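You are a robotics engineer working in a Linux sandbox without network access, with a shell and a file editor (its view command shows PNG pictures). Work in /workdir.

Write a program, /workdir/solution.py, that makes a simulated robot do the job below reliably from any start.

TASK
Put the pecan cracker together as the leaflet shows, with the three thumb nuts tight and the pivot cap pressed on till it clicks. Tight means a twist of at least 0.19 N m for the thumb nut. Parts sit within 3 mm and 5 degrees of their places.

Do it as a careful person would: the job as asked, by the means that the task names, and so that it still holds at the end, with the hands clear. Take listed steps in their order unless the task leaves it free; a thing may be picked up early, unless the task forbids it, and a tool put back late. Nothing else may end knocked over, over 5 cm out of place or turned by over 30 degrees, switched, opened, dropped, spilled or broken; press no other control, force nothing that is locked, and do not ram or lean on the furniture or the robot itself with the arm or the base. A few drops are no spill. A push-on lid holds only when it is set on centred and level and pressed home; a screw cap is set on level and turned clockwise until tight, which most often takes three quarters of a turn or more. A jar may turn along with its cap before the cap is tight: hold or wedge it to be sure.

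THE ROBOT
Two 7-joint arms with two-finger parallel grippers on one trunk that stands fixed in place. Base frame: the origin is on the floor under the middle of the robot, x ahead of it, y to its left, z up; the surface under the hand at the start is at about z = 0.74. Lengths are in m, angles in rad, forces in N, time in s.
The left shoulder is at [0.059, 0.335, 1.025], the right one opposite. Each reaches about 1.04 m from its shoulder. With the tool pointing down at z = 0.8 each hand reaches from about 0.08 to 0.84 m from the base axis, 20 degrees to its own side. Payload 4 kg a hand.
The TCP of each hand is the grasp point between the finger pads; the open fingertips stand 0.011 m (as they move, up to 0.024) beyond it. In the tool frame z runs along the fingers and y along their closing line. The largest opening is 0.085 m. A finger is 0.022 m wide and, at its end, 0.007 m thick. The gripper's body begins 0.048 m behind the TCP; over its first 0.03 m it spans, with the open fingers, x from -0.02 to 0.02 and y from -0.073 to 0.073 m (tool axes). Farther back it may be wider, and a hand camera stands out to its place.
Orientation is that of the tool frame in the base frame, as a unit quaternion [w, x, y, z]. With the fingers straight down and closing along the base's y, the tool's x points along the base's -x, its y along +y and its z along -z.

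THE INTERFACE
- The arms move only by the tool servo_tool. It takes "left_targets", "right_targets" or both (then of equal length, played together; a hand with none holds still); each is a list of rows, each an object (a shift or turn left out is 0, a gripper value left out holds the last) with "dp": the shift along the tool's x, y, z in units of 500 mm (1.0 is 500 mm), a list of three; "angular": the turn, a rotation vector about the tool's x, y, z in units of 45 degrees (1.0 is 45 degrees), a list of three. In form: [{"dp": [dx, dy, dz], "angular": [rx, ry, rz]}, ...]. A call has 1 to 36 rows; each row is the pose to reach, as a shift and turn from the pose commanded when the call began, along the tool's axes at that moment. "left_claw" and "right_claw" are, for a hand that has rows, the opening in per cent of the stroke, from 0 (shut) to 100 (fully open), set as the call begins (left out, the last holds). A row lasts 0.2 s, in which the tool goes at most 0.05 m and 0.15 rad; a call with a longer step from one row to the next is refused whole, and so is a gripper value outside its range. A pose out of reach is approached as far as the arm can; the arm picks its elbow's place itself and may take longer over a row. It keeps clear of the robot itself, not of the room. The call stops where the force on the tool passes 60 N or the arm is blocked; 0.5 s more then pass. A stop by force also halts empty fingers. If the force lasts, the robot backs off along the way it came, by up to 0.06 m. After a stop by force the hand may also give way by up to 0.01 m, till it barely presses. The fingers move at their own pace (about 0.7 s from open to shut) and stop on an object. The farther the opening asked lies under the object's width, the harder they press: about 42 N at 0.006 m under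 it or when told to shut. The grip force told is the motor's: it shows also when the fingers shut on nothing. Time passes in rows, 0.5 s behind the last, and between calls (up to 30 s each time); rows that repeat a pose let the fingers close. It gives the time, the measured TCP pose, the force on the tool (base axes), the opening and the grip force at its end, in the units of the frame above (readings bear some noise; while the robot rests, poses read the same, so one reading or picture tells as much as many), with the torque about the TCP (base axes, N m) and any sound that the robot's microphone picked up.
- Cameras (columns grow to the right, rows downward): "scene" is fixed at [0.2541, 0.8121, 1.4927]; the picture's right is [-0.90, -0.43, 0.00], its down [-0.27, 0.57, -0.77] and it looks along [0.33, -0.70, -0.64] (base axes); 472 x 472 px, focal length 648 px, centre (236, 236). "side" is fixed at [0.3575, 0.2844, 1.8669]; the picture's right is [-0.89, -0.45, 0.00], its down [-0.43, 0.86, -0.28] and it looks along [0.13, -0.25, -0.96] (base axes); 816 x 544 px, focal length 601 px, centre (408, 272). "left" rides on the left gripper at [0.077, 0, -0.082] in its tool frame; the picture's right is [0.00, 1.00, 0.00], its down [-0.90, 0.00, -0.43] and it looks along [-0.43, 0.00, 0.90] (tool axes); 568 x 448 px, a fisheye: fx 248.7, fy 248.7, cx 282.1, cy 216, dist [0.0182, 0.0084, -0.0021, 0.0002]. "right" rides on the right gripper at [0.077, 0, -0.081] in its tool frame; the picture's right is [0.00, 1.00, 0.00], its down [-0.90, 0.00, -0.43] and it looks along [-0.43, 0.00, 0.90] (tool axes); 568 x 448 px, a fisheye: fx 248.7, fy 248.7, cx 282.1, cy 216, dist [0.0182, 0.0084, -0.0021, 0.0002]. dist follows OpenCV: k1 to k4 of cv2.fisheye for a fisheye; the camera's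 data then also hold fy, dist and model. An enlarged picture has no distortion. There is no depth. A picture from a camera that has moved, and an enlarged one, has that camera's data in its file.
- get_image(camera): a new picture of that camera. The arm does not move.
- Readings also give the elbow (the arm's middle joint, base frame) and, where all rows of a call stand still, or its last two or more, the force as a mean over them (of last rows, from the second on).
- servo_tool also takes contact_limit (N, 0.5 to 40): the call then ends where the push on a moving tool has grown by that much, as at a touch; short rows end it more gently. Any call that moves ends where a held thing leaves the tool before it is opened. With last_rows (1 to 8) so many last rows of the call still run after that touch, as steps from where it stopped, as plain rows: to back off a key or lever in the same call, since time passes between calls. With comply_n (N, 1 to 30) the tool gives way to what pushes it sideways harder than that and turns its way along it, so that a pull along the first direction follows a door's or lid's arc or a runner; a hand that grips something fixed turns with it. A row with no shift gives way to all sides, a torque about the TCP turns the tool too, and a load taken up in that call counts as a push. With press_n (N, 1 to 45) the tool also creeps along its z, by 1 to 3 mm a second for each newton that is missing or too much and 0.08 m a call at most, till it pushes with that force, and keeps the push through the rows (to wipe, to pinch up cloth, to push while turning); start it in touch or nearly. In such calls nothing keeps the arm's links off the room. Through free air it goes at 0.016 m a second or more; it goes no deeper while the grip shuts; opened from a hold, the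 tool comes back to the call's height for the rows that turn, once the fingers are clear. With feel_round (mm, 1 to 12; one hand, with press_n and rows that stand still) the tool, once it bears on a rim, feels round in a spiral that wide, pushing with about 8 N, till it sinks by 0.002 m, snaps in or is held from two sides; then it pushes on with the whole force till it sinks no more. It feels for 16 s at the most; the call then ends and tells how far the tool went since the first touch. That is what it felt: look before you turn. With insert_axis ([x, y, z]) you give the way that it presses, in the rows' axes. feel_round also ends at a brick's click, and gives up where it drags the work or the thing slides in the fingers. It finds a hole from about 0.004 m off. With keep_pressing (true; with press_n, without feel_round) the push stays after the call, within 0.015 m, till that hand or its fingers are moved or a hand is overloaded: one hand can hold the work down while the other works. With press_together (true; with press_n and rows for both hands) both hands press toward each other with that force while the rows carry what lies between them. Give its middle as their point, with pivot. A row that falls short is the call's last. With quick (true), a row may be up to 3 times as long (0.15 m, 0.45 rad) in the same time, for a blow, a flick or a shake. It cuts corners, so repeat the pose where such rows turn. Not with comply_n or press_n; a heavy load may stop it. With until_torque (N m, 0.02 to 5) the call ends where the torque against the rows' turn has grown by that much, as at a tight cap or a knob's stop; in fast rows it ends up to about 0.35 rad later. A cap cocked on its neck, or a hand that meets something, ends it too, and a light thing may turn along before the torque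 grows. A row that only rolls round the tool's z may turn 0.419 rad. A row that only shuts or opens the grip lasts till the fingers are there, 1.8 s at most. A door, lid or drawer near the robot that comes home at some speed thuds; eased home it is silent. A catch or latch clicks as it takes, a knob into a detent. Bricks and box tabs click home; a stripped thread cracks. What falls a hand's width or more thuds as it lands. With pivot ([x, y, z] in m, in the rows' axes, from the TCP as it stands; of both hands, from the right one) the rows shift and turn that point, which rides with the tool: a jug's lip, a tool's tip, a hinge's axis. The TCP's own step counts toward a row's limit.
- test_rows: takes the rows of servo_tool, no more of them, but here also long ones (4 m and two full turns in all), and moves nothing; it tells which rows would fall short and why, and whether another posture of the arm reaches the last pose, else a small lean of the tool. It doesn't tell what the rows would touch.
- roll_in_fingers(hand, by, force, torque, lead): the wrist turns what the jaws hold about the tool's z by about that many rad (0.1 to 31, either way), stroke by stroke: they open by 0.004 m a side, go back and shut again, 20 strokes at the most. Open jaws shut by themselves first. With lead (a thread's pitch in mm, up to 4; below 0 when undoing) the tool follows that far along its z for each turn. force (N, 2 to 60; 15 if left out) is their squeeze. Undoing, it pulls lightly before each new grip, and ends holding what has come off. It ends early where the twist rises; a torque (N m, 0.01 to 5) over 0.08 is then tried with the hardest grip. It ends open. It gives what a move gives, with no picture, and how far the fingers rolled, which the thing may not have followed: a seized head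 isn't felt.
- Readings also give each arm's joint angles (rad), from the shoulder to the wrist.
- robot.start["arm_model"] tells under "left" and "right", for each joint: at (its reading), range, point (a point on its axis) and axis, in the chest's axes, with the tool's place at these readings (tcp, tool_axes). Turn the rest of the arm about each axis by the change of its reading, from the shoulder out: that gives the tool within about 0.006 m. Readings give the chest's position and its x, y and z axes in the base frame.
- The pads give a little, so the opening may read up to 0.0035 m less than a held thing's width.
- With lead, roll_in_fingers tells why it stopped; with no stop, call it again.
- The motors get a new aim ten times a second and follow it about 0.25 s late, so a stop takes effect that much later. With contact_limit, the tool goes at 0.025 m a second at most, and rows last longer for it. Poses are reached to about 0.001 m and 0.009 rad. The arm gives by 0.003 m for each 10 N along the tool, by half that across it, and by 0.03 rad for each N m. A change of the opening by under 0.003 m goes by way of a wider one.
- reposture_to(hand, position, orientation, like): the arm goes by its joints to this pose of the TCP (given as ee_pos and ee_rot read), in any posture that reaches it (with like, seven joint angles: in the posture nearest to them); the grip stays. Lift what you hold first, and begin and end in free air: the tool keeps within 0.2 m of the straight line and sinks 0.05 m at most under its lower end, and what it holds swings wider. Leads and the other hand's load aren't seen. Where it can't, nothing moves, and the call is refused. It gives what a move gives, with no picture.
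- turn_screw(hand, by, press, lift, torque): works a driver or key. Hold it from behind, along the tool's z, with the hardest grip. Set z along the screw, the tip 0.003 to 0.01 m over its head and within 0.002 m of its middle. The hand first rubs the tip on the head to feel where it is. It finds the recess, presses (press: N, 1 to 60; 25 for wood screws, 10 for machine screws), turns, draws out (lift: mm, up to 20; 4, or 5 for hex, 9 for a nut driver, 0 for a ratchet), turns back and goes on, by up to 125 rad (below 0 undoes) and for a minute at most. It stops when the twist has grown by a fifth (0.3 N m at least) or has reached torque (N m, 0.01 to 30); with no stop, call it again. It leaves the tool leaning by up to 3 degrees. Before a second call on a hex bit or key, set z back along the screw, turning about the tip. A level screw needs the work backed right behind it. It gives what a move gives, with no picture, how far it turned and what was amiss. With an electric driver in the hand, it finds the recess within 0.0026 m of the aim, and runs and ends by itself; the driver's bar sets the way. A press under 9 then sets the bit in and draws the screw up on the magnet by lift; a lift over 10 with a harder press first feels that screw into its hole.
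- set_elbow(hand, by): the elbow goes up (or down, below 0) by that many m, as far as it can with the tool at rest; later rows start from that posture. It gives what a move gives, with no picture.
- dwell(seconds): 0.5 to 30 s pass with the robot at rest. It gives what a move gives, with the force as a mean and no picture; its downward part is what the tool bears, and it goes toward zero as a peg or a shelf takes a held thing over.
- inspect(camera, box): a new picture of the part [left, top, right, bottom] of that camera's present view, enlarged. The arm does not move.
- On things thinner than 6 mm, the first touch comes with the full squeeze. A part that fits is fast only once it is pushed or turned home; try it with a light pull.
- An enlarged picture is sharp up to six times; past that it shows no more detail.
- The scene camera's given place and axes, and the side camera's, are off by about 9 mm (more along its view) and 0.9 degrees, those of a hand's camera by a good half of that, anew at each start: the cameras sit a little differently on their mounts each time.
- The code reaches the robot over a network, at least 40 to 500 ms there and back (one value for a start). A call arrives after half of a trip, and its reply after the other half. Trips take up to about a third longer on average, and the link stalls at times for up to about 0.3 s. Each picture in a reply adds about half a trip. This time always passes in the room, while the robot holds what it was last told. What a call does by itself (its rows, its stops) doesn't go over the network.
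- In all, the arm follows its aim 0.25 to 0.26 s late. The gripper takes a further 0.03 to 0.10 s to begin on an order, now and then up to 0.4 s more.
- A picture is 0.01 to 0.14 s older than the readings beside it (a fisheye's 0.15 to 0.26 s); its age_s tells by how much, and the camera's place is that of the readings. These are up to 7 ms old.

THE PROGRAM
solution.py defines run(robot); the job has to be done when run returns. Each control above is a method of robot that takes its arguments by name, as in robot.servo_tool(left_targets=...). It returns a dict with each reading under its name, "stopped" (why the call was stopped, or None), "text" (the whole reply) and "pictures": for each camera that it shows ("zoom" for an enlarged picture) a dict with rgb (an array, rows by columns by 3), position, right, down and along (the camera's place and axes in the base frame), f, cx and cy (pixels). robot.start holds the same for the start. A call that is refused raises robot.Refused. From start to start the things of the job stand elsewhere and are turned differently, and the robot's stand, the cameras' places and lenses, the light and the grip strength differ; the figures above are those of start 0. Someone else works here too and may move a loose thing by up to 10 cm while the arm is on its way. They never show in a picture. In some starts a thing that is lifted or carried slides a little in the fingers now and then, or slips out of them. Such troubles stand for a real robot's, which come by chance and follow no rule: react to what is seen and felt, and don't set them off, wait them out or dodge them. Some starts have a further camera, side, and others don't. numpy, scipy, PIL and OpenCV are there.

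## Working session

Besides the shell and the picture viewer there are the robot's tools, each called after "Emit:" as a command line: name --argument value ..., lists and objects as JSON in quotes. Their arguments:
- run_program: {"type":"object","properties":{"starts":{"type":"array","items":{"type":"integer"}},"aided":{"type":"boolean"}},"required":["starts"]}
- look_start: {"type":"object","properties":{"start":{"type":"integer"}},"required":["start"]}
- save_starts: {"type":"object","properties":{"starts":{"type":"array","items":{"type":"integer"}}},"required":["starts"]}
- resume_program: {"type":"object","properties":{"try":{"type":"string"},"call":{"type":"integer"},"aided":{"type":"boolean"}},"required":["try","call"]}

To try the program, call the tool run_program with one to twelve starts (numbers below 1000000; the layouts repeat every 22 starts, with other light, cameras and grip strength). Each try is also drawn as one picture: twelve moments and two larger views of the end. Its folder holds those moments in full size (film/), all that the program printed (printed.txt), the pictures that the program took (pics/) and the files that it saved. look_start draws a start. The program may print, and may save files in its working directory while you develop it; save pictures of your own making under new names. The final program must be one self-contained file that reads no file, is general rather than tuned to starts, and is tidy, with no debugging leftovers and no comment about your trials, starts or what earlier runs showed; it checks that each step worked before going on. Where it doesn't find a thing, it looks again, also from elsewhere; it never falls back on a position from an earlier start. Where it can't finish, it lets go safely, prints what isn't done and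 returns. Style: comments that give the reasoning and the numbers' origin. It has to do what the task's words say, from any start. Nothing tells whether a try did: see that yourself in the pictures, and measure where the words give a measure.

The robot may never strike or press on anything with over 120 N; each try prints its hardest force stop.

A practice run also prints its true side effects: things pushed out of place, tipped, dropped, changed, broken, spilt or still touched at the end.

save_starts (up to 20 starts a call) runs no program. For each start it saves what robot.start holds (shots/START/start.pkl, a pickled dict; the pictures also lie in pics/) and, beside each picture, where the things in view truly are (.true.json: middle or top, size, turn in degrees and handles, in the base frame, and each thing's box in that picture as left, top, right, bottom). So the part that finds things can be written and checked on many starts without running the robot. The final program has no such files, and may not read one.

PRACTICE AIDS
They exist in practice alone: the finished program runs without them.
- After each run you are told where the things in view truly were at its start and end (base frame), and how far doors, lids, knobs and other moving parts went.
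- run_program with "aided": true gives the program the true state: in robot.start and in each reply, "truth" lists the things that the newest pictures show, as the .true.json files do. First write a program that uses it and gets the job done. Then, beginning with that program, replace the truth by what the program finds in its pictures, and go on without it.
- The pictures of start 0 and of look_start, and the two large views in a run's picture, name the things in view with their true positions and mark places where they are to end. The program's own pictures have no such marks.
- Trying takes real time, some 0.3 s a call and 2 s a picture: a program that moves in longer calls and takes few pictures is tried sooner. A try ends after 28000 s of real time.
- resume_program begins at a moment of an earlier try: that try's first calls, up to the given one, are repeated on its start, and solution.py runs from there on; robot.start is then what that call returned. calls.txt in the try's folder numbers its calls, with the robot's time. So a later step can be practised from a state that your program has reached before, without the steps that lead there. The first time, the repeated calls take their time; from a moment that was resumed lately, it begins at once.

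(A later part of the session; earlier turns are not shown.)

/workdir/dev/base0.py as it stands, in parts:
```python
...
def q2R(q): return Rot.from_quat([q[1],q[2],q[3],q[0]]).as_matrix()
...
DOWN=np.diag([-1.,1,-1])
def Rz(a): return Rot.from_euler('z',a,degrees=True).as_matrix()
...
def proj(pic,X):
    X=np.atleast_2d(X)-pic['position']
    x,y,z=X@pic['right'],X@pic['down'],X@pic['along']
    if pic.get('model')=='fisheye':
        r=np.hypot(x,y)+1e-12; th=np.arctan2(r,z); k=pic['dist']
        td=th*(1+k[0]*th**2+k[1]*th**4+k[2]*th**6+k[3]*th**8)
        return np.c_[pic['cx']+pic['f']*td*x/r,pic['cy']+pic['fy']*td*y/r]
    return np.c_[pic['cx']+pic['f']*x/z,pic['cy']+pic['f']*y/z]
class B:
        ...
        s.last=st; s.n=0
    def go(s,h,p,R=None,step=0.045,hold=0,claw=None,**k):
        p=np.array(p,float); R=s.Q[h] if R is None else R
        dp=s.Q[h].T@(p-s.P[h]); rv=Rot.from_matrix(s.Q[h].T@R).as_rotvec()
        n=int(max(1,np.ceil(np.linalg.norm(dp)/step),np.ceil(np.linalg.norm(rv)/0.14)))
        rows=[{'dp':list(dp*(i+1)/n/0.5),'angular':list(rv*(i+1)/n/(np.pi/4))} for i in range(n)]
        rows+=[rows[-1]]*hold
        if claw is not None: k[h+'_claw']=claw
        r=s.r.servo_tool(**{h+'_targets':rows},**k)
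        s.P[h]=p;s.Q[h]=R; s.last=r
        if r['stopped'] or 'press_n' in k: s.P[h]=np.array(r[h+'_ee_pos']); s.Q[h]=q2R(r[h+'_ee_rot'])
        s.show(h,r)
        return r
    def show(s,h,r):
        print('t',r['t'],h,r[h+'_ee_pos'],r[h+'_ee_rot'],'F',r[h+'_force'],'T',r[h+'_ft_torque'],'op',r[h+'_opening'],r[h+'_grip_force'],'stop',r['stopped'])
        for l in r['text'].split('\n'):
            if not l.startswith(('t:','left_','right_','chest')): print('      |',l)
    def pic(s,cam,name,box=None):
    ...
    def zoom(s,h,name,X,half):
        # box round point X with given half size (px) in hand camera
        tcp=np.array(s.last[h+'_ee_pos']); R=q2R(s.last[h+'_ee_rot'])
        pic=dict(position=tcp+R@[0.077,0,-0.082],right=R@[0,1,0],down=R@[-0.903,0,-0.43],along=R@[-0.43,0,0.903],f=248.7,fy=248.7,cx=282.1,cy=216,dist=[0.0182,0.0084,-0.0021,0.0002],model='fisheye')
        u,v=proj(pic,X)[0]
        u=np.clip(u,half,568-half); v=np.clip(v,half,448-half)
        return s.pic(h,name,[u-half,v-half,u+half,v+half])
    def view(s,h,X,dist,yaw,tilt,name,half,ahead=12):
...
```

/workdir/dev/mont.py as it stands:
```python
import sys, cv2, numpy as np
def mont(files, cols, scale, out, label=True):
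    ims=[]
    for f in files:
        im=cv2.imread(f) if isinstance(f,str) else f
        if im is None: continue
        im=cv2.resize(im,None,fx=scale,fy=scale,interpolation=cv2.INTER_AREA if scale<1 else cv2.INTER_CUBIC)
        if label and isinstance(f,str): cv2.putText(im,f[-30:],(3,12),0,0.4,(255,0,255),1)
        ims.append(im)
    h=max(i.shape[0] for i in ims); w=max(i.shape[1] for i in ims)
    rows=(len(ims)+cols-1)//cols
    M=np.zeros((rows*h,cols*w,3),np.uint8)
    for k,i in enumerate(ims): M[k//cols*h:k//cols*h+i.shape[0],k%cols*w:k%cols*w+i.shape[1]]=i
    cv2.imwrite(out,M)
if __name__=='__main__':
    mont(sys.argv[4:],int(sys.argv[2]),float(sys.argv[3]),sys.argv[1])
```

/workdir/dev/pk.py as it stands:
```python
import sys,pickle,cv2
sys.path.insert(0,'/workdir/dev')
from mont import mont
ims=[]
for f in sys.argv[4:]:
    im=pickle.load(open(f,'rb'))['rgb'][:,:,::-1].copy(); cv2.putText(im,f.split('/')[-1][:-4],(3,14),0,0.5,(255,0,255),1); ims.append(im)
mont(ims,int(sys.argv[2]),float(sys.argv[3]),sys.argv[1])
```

View /workdir/out/m1.png

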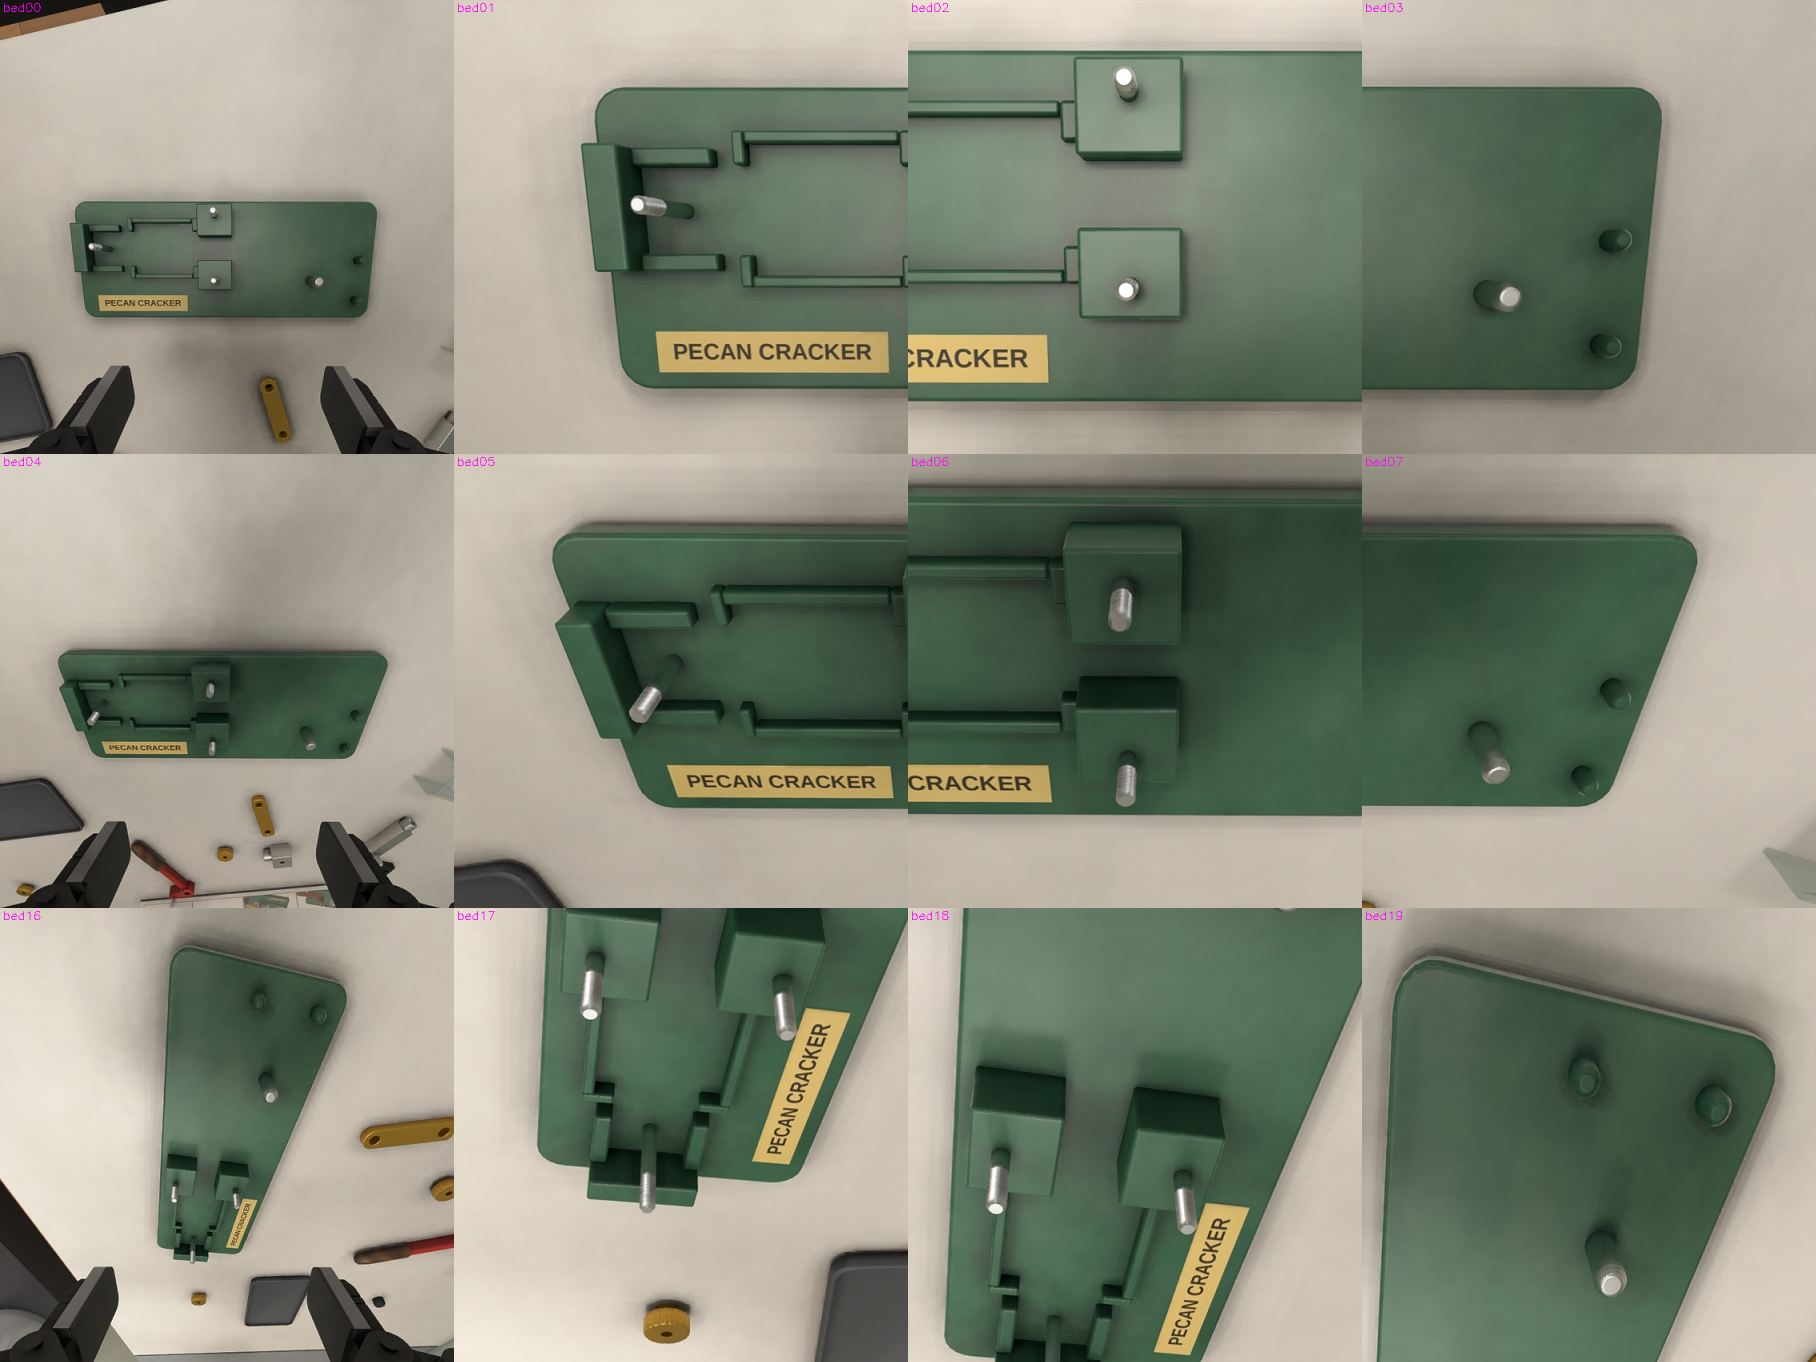

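```bash
cd /workdir; python3 - <<'E'
s=open('dev/base0.py').read()
a=s.index("    def go(s,h"); b=s.index("    def show(")
new='''    def pose(s,h): return np.array(s.last[h+'_ee_pos']),q2R(s.last[h+'_ee_rot'])
    def split(s,h,p,R):
        z=R[:,2]; ax=np.cross([0,0,-1],z); n=np.linalg.norm(ax)
        t=ax/n*np.arctan2(n,-z[2]) if n>1e-9 else np.zeros(3)
        Y=Rot.from_rotvec(-t).as_matrix()@R@DOWN.T
        psi=np.arctan2(Y[1,0],Y[0,0])
        sg=1 if h=='left' else -1
        dead=np.arctan2(p[1]-0.335*sg,p[0]-0.06)-sg*0.4
        return t,dead+(psi-dead)%(2*np.pi)
    def go(s,h,p,R=None,step=0.045,hold=0,claw=None,quiet=False,**k):
        p0,R0=s.pose(h)
        p=np.array(p,float); R=R0 if R is None else R
        t0,a0=s.split(h,p0,R0); t1,a1=s.split(h,p,R)
        sg=1 if h=='left' else -1
        q7=s.last[h+'_joint angles'][6]
        # keep the turn that leaves joint 7 inside its range
        da=(np.arctan2(p[1]-0.335*sg,p[0]-0.06)-np.arctan2(p0[1]-0.335*sg,p0[0]-0.06))
        d=(a1-a0+np.pi)%(2*np.pi)-np.pi
        d=min((d,d+2*np.pi,d-2*np.pi),key=lambda x:max(0,abs(q7-sg*(x-da))-3.3)*100+abs(x))
        n=int(max(1,np.ceil(np.linalg.norm(p-p0)/step),np.ceil((abs(d)+np.linalg.norm(t1-t0))/0.14)))
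        poses=[(p0+(p-p0)*u,Rot.from_rotvec(t0+(t1-t0)*u).as_matrix()@Rz(np.degrees(a0+d*u))@DOWN) for u in np.arange(1,n+1)/n]
        if claw is not None: k[h+'_claw']=claw
        pb,Rb=p0,R0
        while poses:
            ch,poses=poses[:20],poses[20:]
            rows=[{'dp':list(Rb.T@(a-pb)/0.5),'angular':list(Rot.from_matrix(Rb.T@b).as_rotvec()/(np.pi/4))} for a,b in ch]
            if not poses: rows+=[rows[-1]]*hold
            r=s.r.servo_tool(**{h+'_targets':rows},**k); s.last=r
            pb,Rb=ch[-1]
            if r['stopped'] or 'out of reach' in r['text']: break
        if not quiet or r['stopped'] or 'out of reach' in r['text']: s.show(h,r)
        return r
    def rel(s,h,rows,claw=None,**k):
        if claw is not None: k[h+'_claw']=claw
        r=s.r.servo_tool(**{h+'_targets':[{'dp':[x/0.5 for x in w[:3]],'angular':[x/(np.pi/4) for x in (list(w[3:])+[0,0,0])[:3]]} for w in rows]},**k); s.last=r; s.show(h,r); return r
    def fine(s,h,p,R,tol=0.00015):
        for i in range(5):
            s.go(h,p,R,hold=2,quiet=True)
            p0,R0=s.pose(h)
            if np.linalg.norm(p0-p)<tol and np.linalg.norm(Rot.from_matrix(R0.T@R).as_rotvec())<0.003: break
        print('fine',i,np.round((p0-p)*1000,2),np.round(Rot.from_matrix(R0.T@R).as_rotvec(),4))
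'''
s=s[:a]+new+s[b:]
s=s.replace("if not l.startswith(('t:','left_','right_','chest')):","if not l.startswith(('t:','left_','right_','chest')) and 'joints allow' not in l:")
s=s.replace("'op',r[h+'_opening'],r[h+'_grip_force'],'stop',r['stopped'])","'op',r[h+'_opening'],r[h+'_grip_force'],'stop',r['stopped'],'q',r[h+'_joint angles'])")
open('dev/base0.py','w').write(s)
E
cat dev/base0.py > solution.py; cat >> solution.py <<'E'
def run(robot):
    b=B(robot)
    b.go('right',[0.45,-0.45,1.05],DOWN)
    b.go('left',[0.45,0.04,1.0],DOWN)
    c=np.array([0.45,0.04,0.76]); ax=Rz(79)@[1,0,0]
    i=0
    for yaw,tilt in ((-11,10),(-11,50),(40,40),(79,10),(79,40),(125,40),(169,10),(169,45),(215,40),(259,40)):
        b.view('left',c,0.25,yaw,tilt,'bed%02d'%i,140,ahead=0); i+=1
        for u in (-0.1,-0.01,0.1):
            b.zoom('left','bed%02d'%i,c+ax*u,60); i+=1
    b.go('left',[0.5,0.2,1.0],Rz(90)@DOWN)
    for n,X in (('anv',[0.711,0.075,0.753]),('bar',[0.62,0.06,0.745]),('gua',[0.58,0.29,0.76]),('ram',[0.70,0.24,0.76]),('kee',[0.78,0.23,0.745]),('nut',[0.70,-0.01,0.747])):
        for j,(yaw,tilt) in enumerate(((0,15),(0,50),(60,45),(80,25))):
            b.view('left',X,0.21,yaw,tilt,n+'%02d'%j,64 if n!='nut' else 48,ahead=5)
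    b.go('left',[0.45,0.45,1.05],DOWN)
    for n,X in (('lev',[0.73,-0.13,0.76]),('cap',[0.74,-0.29,0.748]),('nutr',[0.41,-0.25,0.747])):
        for j,(yaw,tilt) in enumerate(((0,15),(0,50),(-60,45),(-80,25))):
            b.view('right',X,0.21,yaw,tilt,n+'%02d'%j,{'lev':110,'tray':130}.get(n,48),ahead=5)
            if n=='lev': b.zoom('right','hub%02d'%j,[0.785,-0.115,0.76],55)
E
```

```text
(no output)
```

Emit:
run_program --starts '[21]' --aided true

```text
start 21: the program ran to its end; ended at 196 s after 132 calls; force stops 0; side effects: none; picture: runs/007_start21/film.png
truly, at the start (base frame, m): cracker bed middle [0.45, 0.038, 0.769], turned 79.0 degrees; anvil block middle [0.711, 0.075, 0.753], turned -89.0 degrees; ram middle [0.697, 0.241, 0.76], turned -37.0 degrees; keeper plate middle [0.784, 0.229, 0.745], turned -27.0 degrees; cracker lever middle [0.728, -0.129, 0.76], turned -164.0 degrees; connecting bar middle [0.621, 0.062, 0.745], turned -174.0 degrees; shell guard middle [0.578, 0.286, 0.76], turned -120.0 degrees; thumb nut middle [0.745, -0.4, 0.747], turned 119.0 degrees; thumb nut middle [0.412, -0.254, 0.747], turned -97.0 degrees; thumb nut middle [0.697, -0.007, 0.747], turned -21.0 degrees; pivot cap middle [0.744, -0.291, 0.748], turned 109.0 degrees; parts tray middle [0.55, -0.29, 0.745], turned -90.0 degrees
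truly, at the end (base frame, m): cracker bed middle [0.45, 0.038, 0.769], turned 79.0 degrees; anvil block middle [0.711, 0.075, 0.753], turned -89.0 degrees; ram middle [0.697, 0.241, 0.76], turned -37.0 degrees; keeper plate middle [0.784, 0.229, 0.745], turned -27.0 degrees; cracker lever middle [0.728, -0.129, 0.76], turned -164.0 degrees; connecting bar middle [0.621, 0.062, 0.745], turned -174.0 degrees; shell guard middle [0.578, 0.286, 0.76], turned -120.0 degrees; thumb nut middle [0.745, -0.4, 0.747], turned 119.0 degrees; thumb nut middle [0.412, -0.254, 0.747], turned -97.0 degrees; thumb nut middle [0.697, -0.007, 0.747], turned -21.0 degrees; pivot cap middle [0.744, -0.291, 0.748], turned 109.0 degrees; parts tray middle [0.55, -0.29, 0.745], turned -90.0 degrees
 [-0.041, -0.001, 0.999, 0.001] F [0.7, -0.1, 0.3] T [-0.03, 0.0, 0.01] op 0.0853 0.0 stop None q [0.237, 1.335, -0.853, 0.068, 0.817, 1.84, 2.848]
      | right hand out of reach, approached as far as the arm can: row 11 (row 11: joint 4 at its end (1 is at the shoulder); short by 0.026 m and 0.017 rad)
t 156.7 right [0.6773, -0.1285, 0.8625] [0.252, 0.002, 0.968, -0.001] F [-0.4, -0.1, -0.1] T [0.0, -0.03, 0.0] op 0.0853 0.1 stop None q [0.012, 0.831, -0.682, 1.574, 1.222, 0.721, 1.824]
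t 161.0 right [0.708, -0.092, 0.867] [0.185, 0.488, 0.846, -0.106] F [-0.2, -0.5, 0.0] T [0.01, 0.02, 0.0] op 0.0853 0.0 stop None q [0.403, 1.134, -0.478, 0.695, 0.862, 1.47, 1.325]
t 164.4 right [0.7289, -0.1241, 0.8747] [0.032, 0.642, 0.766, -0.024] F [0.5, -1.0, -0.7] T [0.02, 0.0, 0.01] op 0.0853 0.1 stop None q [0.239, 1.215, -0.588, 0.4, 0.627, 1.606, 1.293]
t 171.4 right [0.7525, -0.2911, 0.8615] [-0.044, 0.019, 0.999, -0.003] F [0.1, -0.3, -0.8] T [0.01, 0.0, -0.01] op 0.0853 0.0 stop None q [0.056, 1.356, 0.106, 0.035, -0.105, 1.838, 3.051]
t 175.1 right [0.6897, -0.29, 0.8501] [0.252, -0.018, 0.967, 0.009] F [0.5, 0.4, 0.4] T [-0.03, -0.01, 0.0] op 0.0853 0.0 stop None q [-0.134, 0.714, -0.311, 1.7, 0.723, 0.305, 2.482]
t 179.3 right [0.7164, -0.2522, 0.8539] [0.186, 0.489, 0.845, -0.107] F [0.3, 0.1, 0.0] T [-0.04, 0.0, -0.01] op 0.0853 0.0 stop None q [0.326, 0.935, 0.04, 1.094, 0.45, 1.058, 1.576]
t 182.3 right [0.7383, -0.2845, 0.8621] [0.031, 0.642, 0.765, -0.025] F [0.0, -0.2, -0.4] T [-0.01, -0.02, 0.03] op 0.0853 0.0 stop None q [0.075, 1.07, -0.087, 0.688, 0.157, 1.382, 1.6]
t 186.3 right [0.424, -0.251, 0.8634] [-0.047, -0.001, 0.999, 0.0] F [0.7, -0.2, 0.1] T [-0.01, -0.04, 0.0] op 0.0853 0.0 stop None q [-0.188, 0.529, -0.539, 1.916, 0.307, 0.878, 2.632]
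t 188.9 right [0.3736, -0.2495, 0.8527] [0.184, 0.0, 0.983, -0.002] F [-0.3, -0.5, 0.0] T [0.0, -0.03, 0.0] op 0.0853 0.0 stop None q [0.639, 0.244, 0.311, 2.527, 0.993, 0.065, 1.808]
      | right hand out of reach, approached as far as the arm can: row 5 (row 5: joint 4 at its end (1 is at the shoulder); short by 0.016 m and 0.14 rad)
t 192.9 right [0.387, -0.2107, 0.8539] [0.185, 0.489, 0.846, -0.103] F [0.8, -0.5, 0.3] T [-0.03, -0.02, 0.0] op 0.0853 0.0 stop None q [0.894, 0.452, 0.234, 2.147, 0.525, 0.684, 0.981]
t 195.8 right [0.41, -0.2461, 0.8613] [0.032, 0.642, 0.766, -0.027] F [0.2, -0.3, -0.4] T [0.02, -0.03, 0.0] op 0.0853 0.0 stop None q [0.368, 0.396, 0.086, 2.058, 0.077, 0.7, 1.398]
```

```bash
cd /workdir; R=runs/007_start21; grep -c "" $R/printed.txt; grep "|" $R/printed.txt | cut -c1-200; python3 dev/pk.py out/m1.png 4 0.8 $R/anv*.pkl $R/ram*.pkl $R/gua*.pkl; python3 dev/pk.py out/m2.png 4 0.8 $R/hub*.pkl $R/cap*.pkl $R/nutr*.pkl;  python3 dev/pk.py out/m3.png 4 0.8 $R/lev*.pkl $R/bar*.pkl $R/kee*.pkl
```

```text
57
      | left hand out of reach, approached as far as the arm can: row 12 (row 12: joint 4 at its end (1 is at the shoulder); short by 0.021 m and 0.122 rad)
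      | left hand out of reach, approached as far as the arm can: row 7 (row 7: joint 4 at its end (1 is at the shoulder); short by 0.004 m and 0.035 rad)
      | left hand out of reach, approached as far as the arm can: row 1 (row 1: joint 4 at its end (1 is at the shoulder); short by 0.011 m and 0.07 rad)
      | left hand out of reach, approached as far as the arm can: row 11 (row 11: joint 4 at its end (1 is at the shoulder); short by 0.004 m and 0.052 rad)
      | left hand out of reach, approached as far as the arm can: row 4 (row 4: joint 4 at its end (1 is at the shoulder); short by 0.004 m and 0.052 rad)
      | right hand out of reach, approached as far as the arm can: row 11 (row 11: joint 4 at its end (1 is at the shoulder); short by 0.026 m and 0.017 rad)
      | right hand out of reach, approached as far as the arm can: row 5 (row 5: joint 4 at its end (1 is at the shoulder); short by 0.016 m and 0.14 rad)
```

View /workdir/out/m1.png

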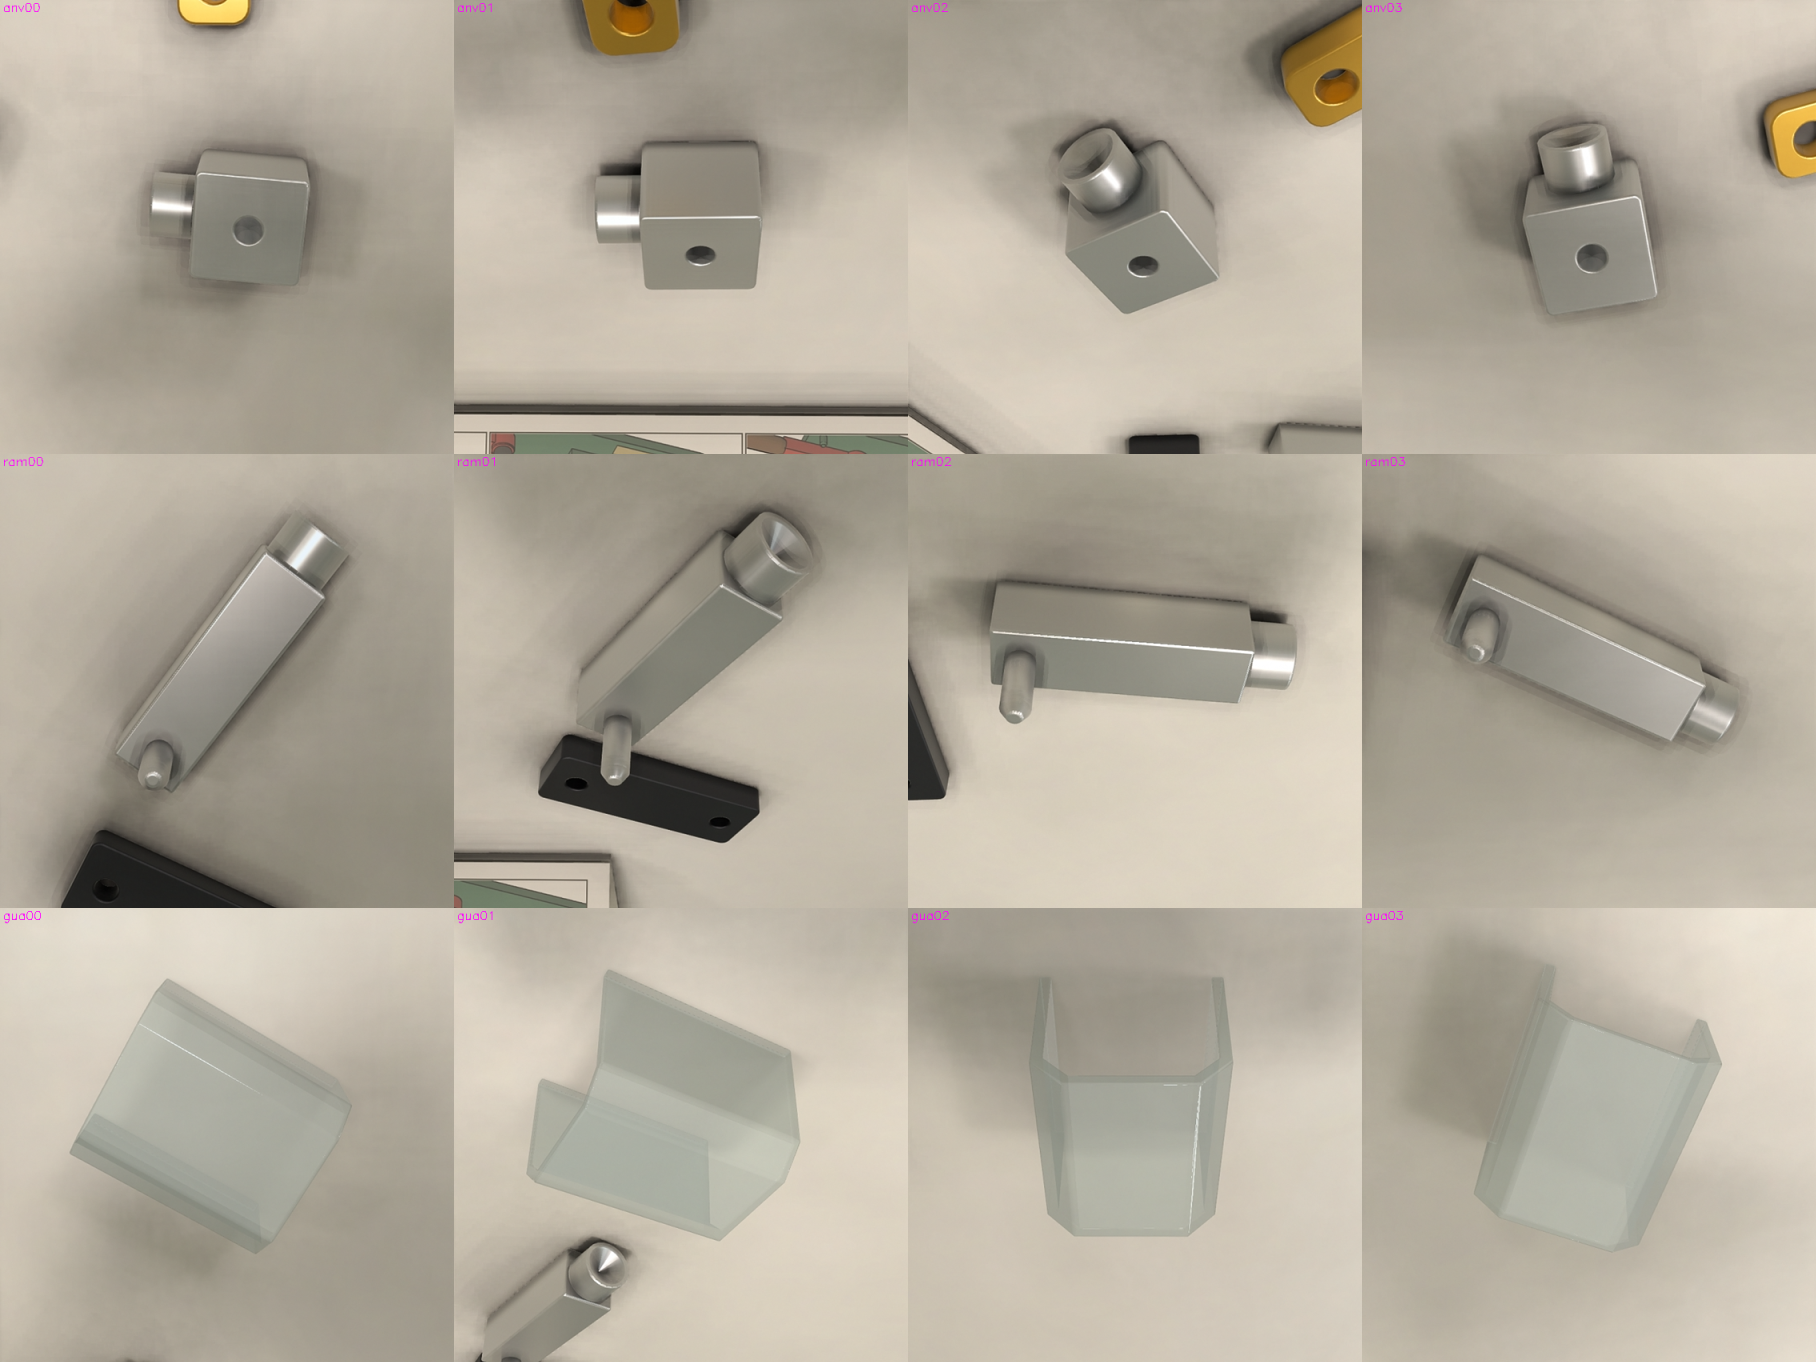

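View /workdir/out/m2.png

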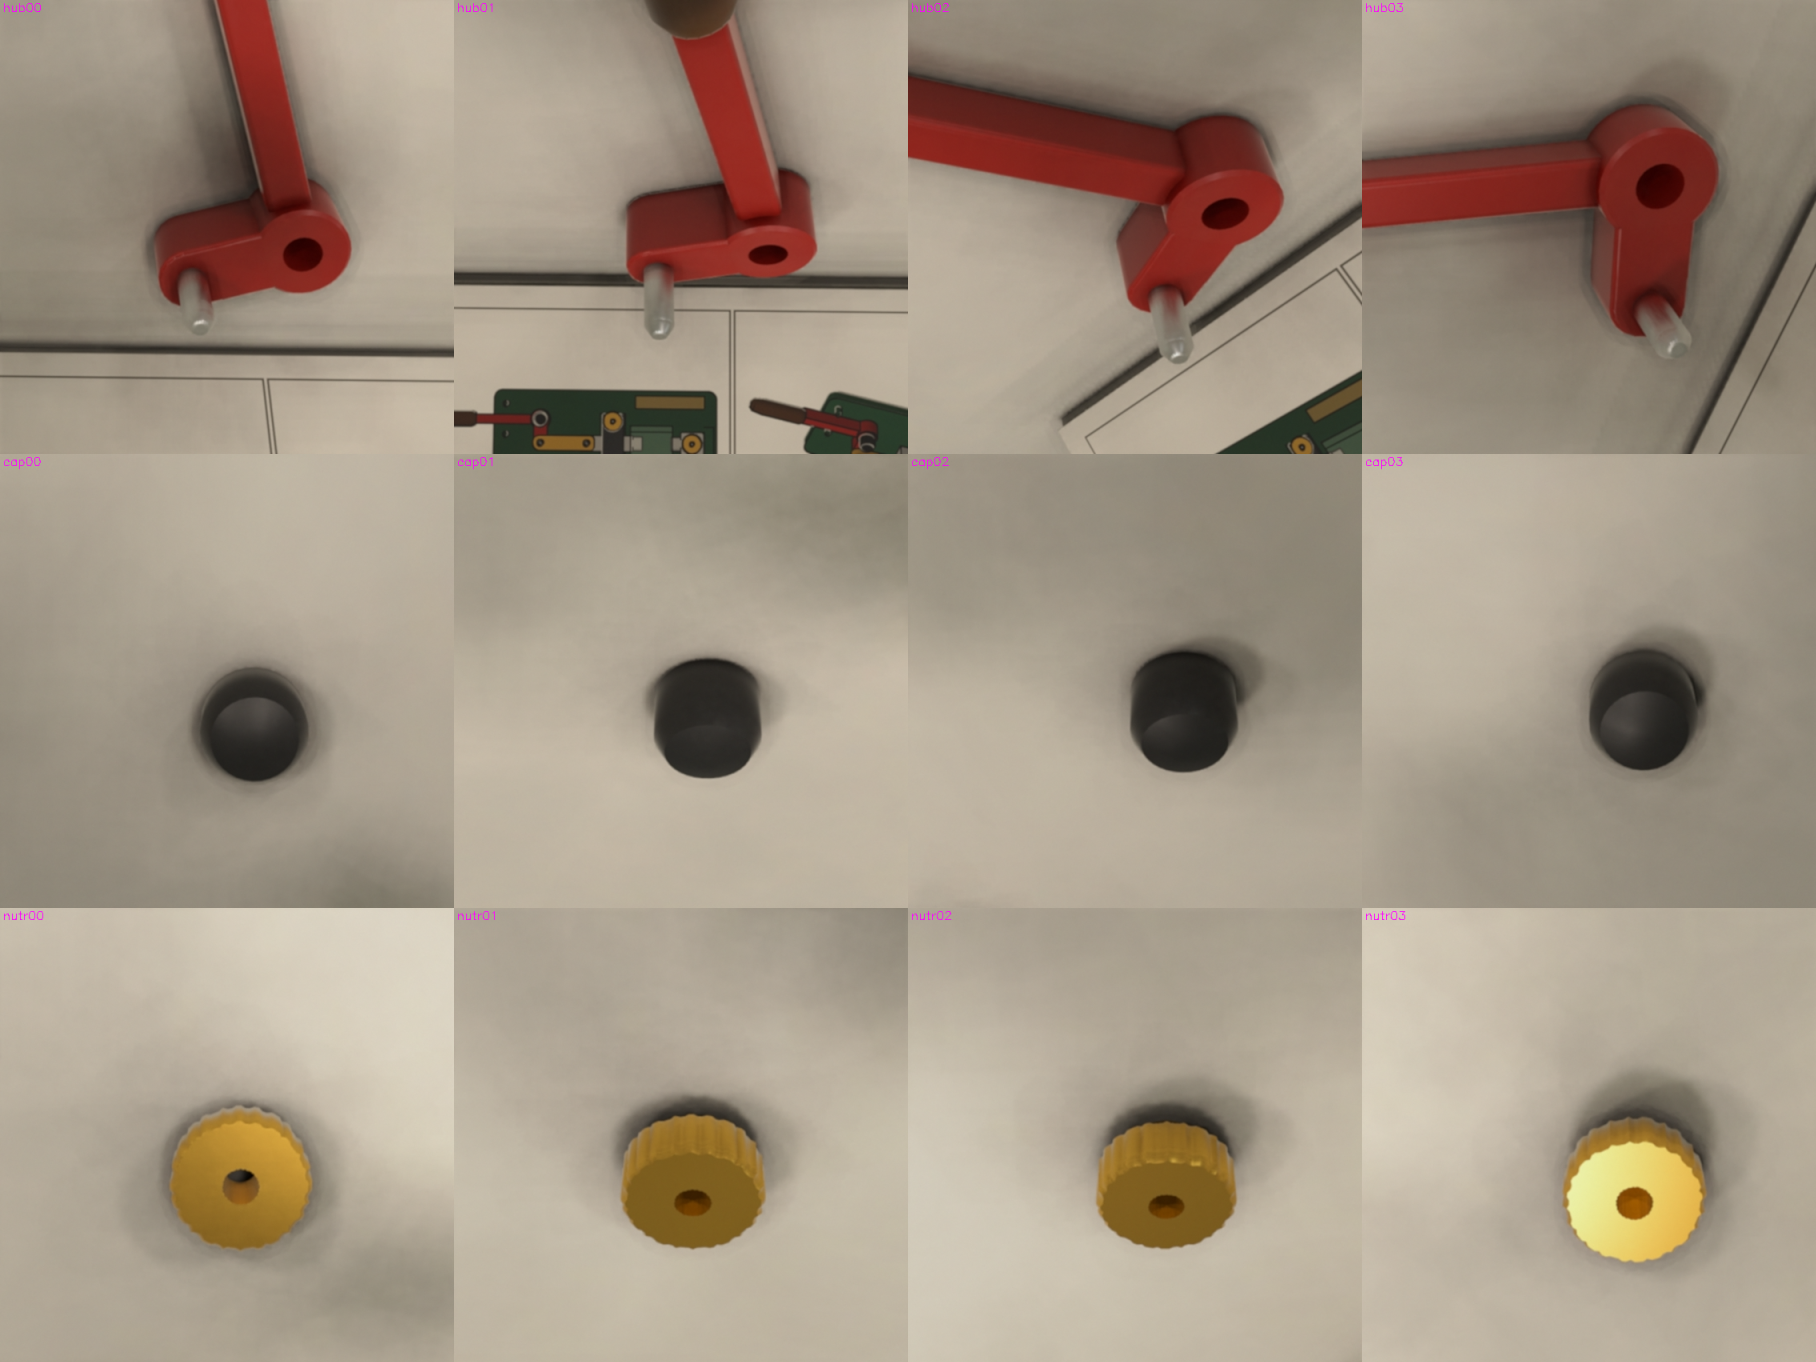

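View /workdir/out/m3.png

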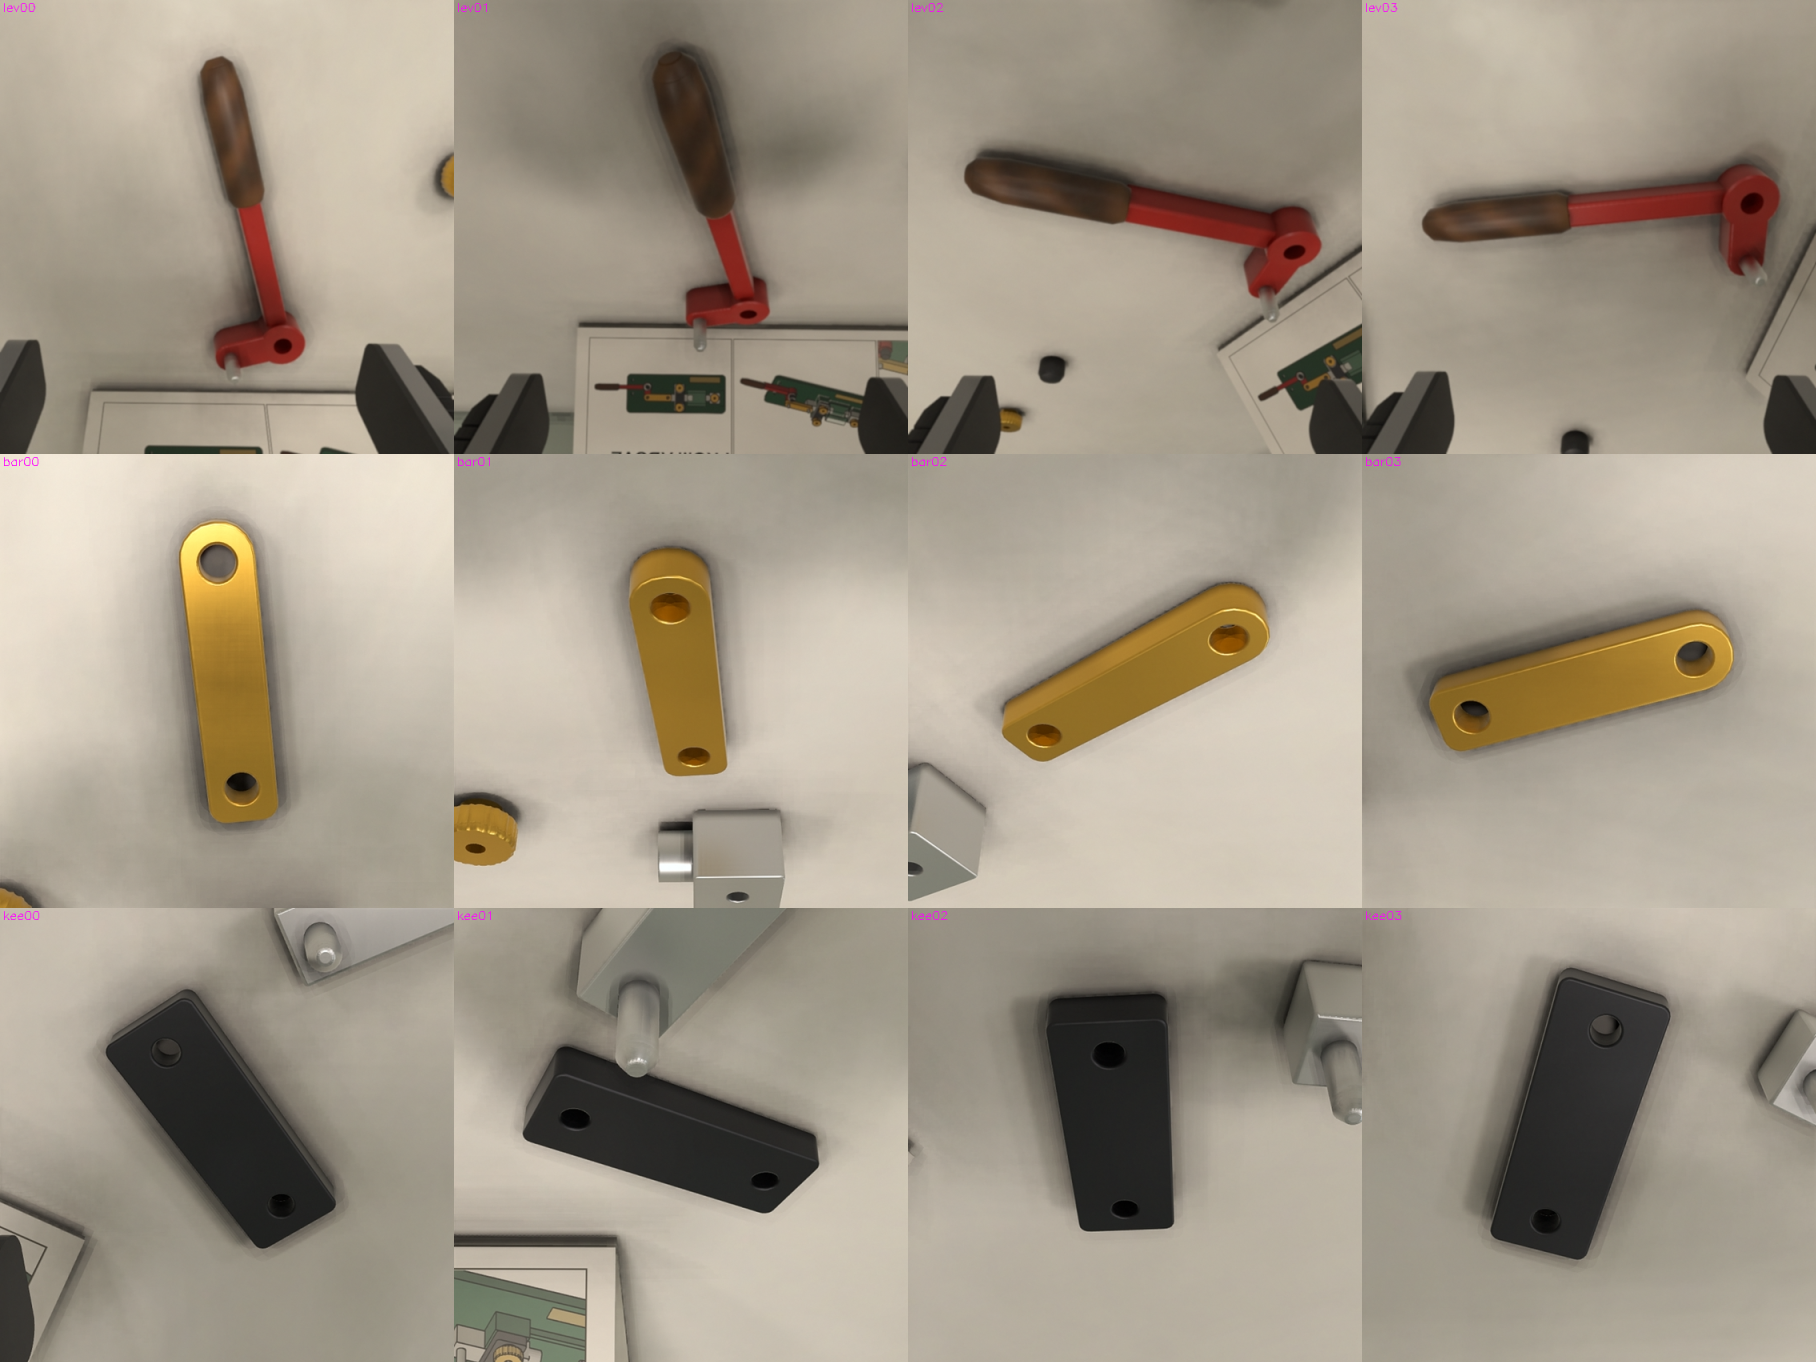

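```bash
cd /workdir; cat > dev/rect.py <<'E'
import sys,pickle,cv2,numpy as np
sys.path.insert(0,'/workdir/dev')
from base0 import *
def load(f): return pickle.load(open(f,'rb'))
def rect(p,O,ex,ey,xr,yr,s,grid=10):
    xs=np.arange(xr[0],xr[1],1/s); ys=np.arange(yr[1],yr[0],-1/s)
    X,Y=np.meshgrid(xs,ys)
    P=np.array(O)+X.reshape(-1,1)*ex/1000+Y.reshape(-1,1)*ey/1000
    uv=proj(p,P).reshape(*X.shape,2).astype(np.float32)-0.5
    im=cv2.remap(p['rgb'][:,:,::-1].copy(),uv[...,0],uv[...,1],cv2.INTER_CUBIC)
    ov=im.copy()
    for x in range(int(np.ceil(xr[0]/grid))*grid,int(xr[1]),grid):
        u=int(round((x-xr[0])*s)); cv2.line(ov,(u,0),(u,im.shape[0]),(255,255,0),1); cv2.putText(im,str(x),(u+2,12),0,0.35,(0,0,255),1); cv2.putText(ov,str(x),(u+2,12),0,0.35,(0,0,255),1)
    for y in range(int(np.ceil(yr[0]/grid))*grid,int(yr[1]),grid):
        v=int(round((yr[1]-y)*s)); cv2.line(ov,(0,v),(im.shape[1],v),(255,255,0),1); cv2.putText(im,str(y),(2,v-2),0,0.35,(0,0,255),1); cv2.putText(ov,str(y),(2,v-2),0,0.35,(0,0,255),1)
    return cv2.addWeighted(im,0.75,ov,0.25,0)
E
python3 dev/pk.py out/m1.png 4 0.8 runs/007_start21/bed{05,06,07,09,10,11,17,18,19,29,30,31}.pkl
python3 - <<'E'
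import sys; sys.path.insert(0,'dev')
from rect import *
R=Rz(79)
ims=[]
for n in (1,2,3):
    p=load(f'runs/006_start21/bed0{n}.pkl')
    xr={1:(-155,-50),2:(-50,50),3:(50,155)}[n]
    ims.append(rect(p,[0.45,0.038,0.752],R[:,0],R[:,1],xr,(-70,70),6))
cv2.imwrite('out/m2.png',np.hstack(ims))
E
```

```text
(no output)
```

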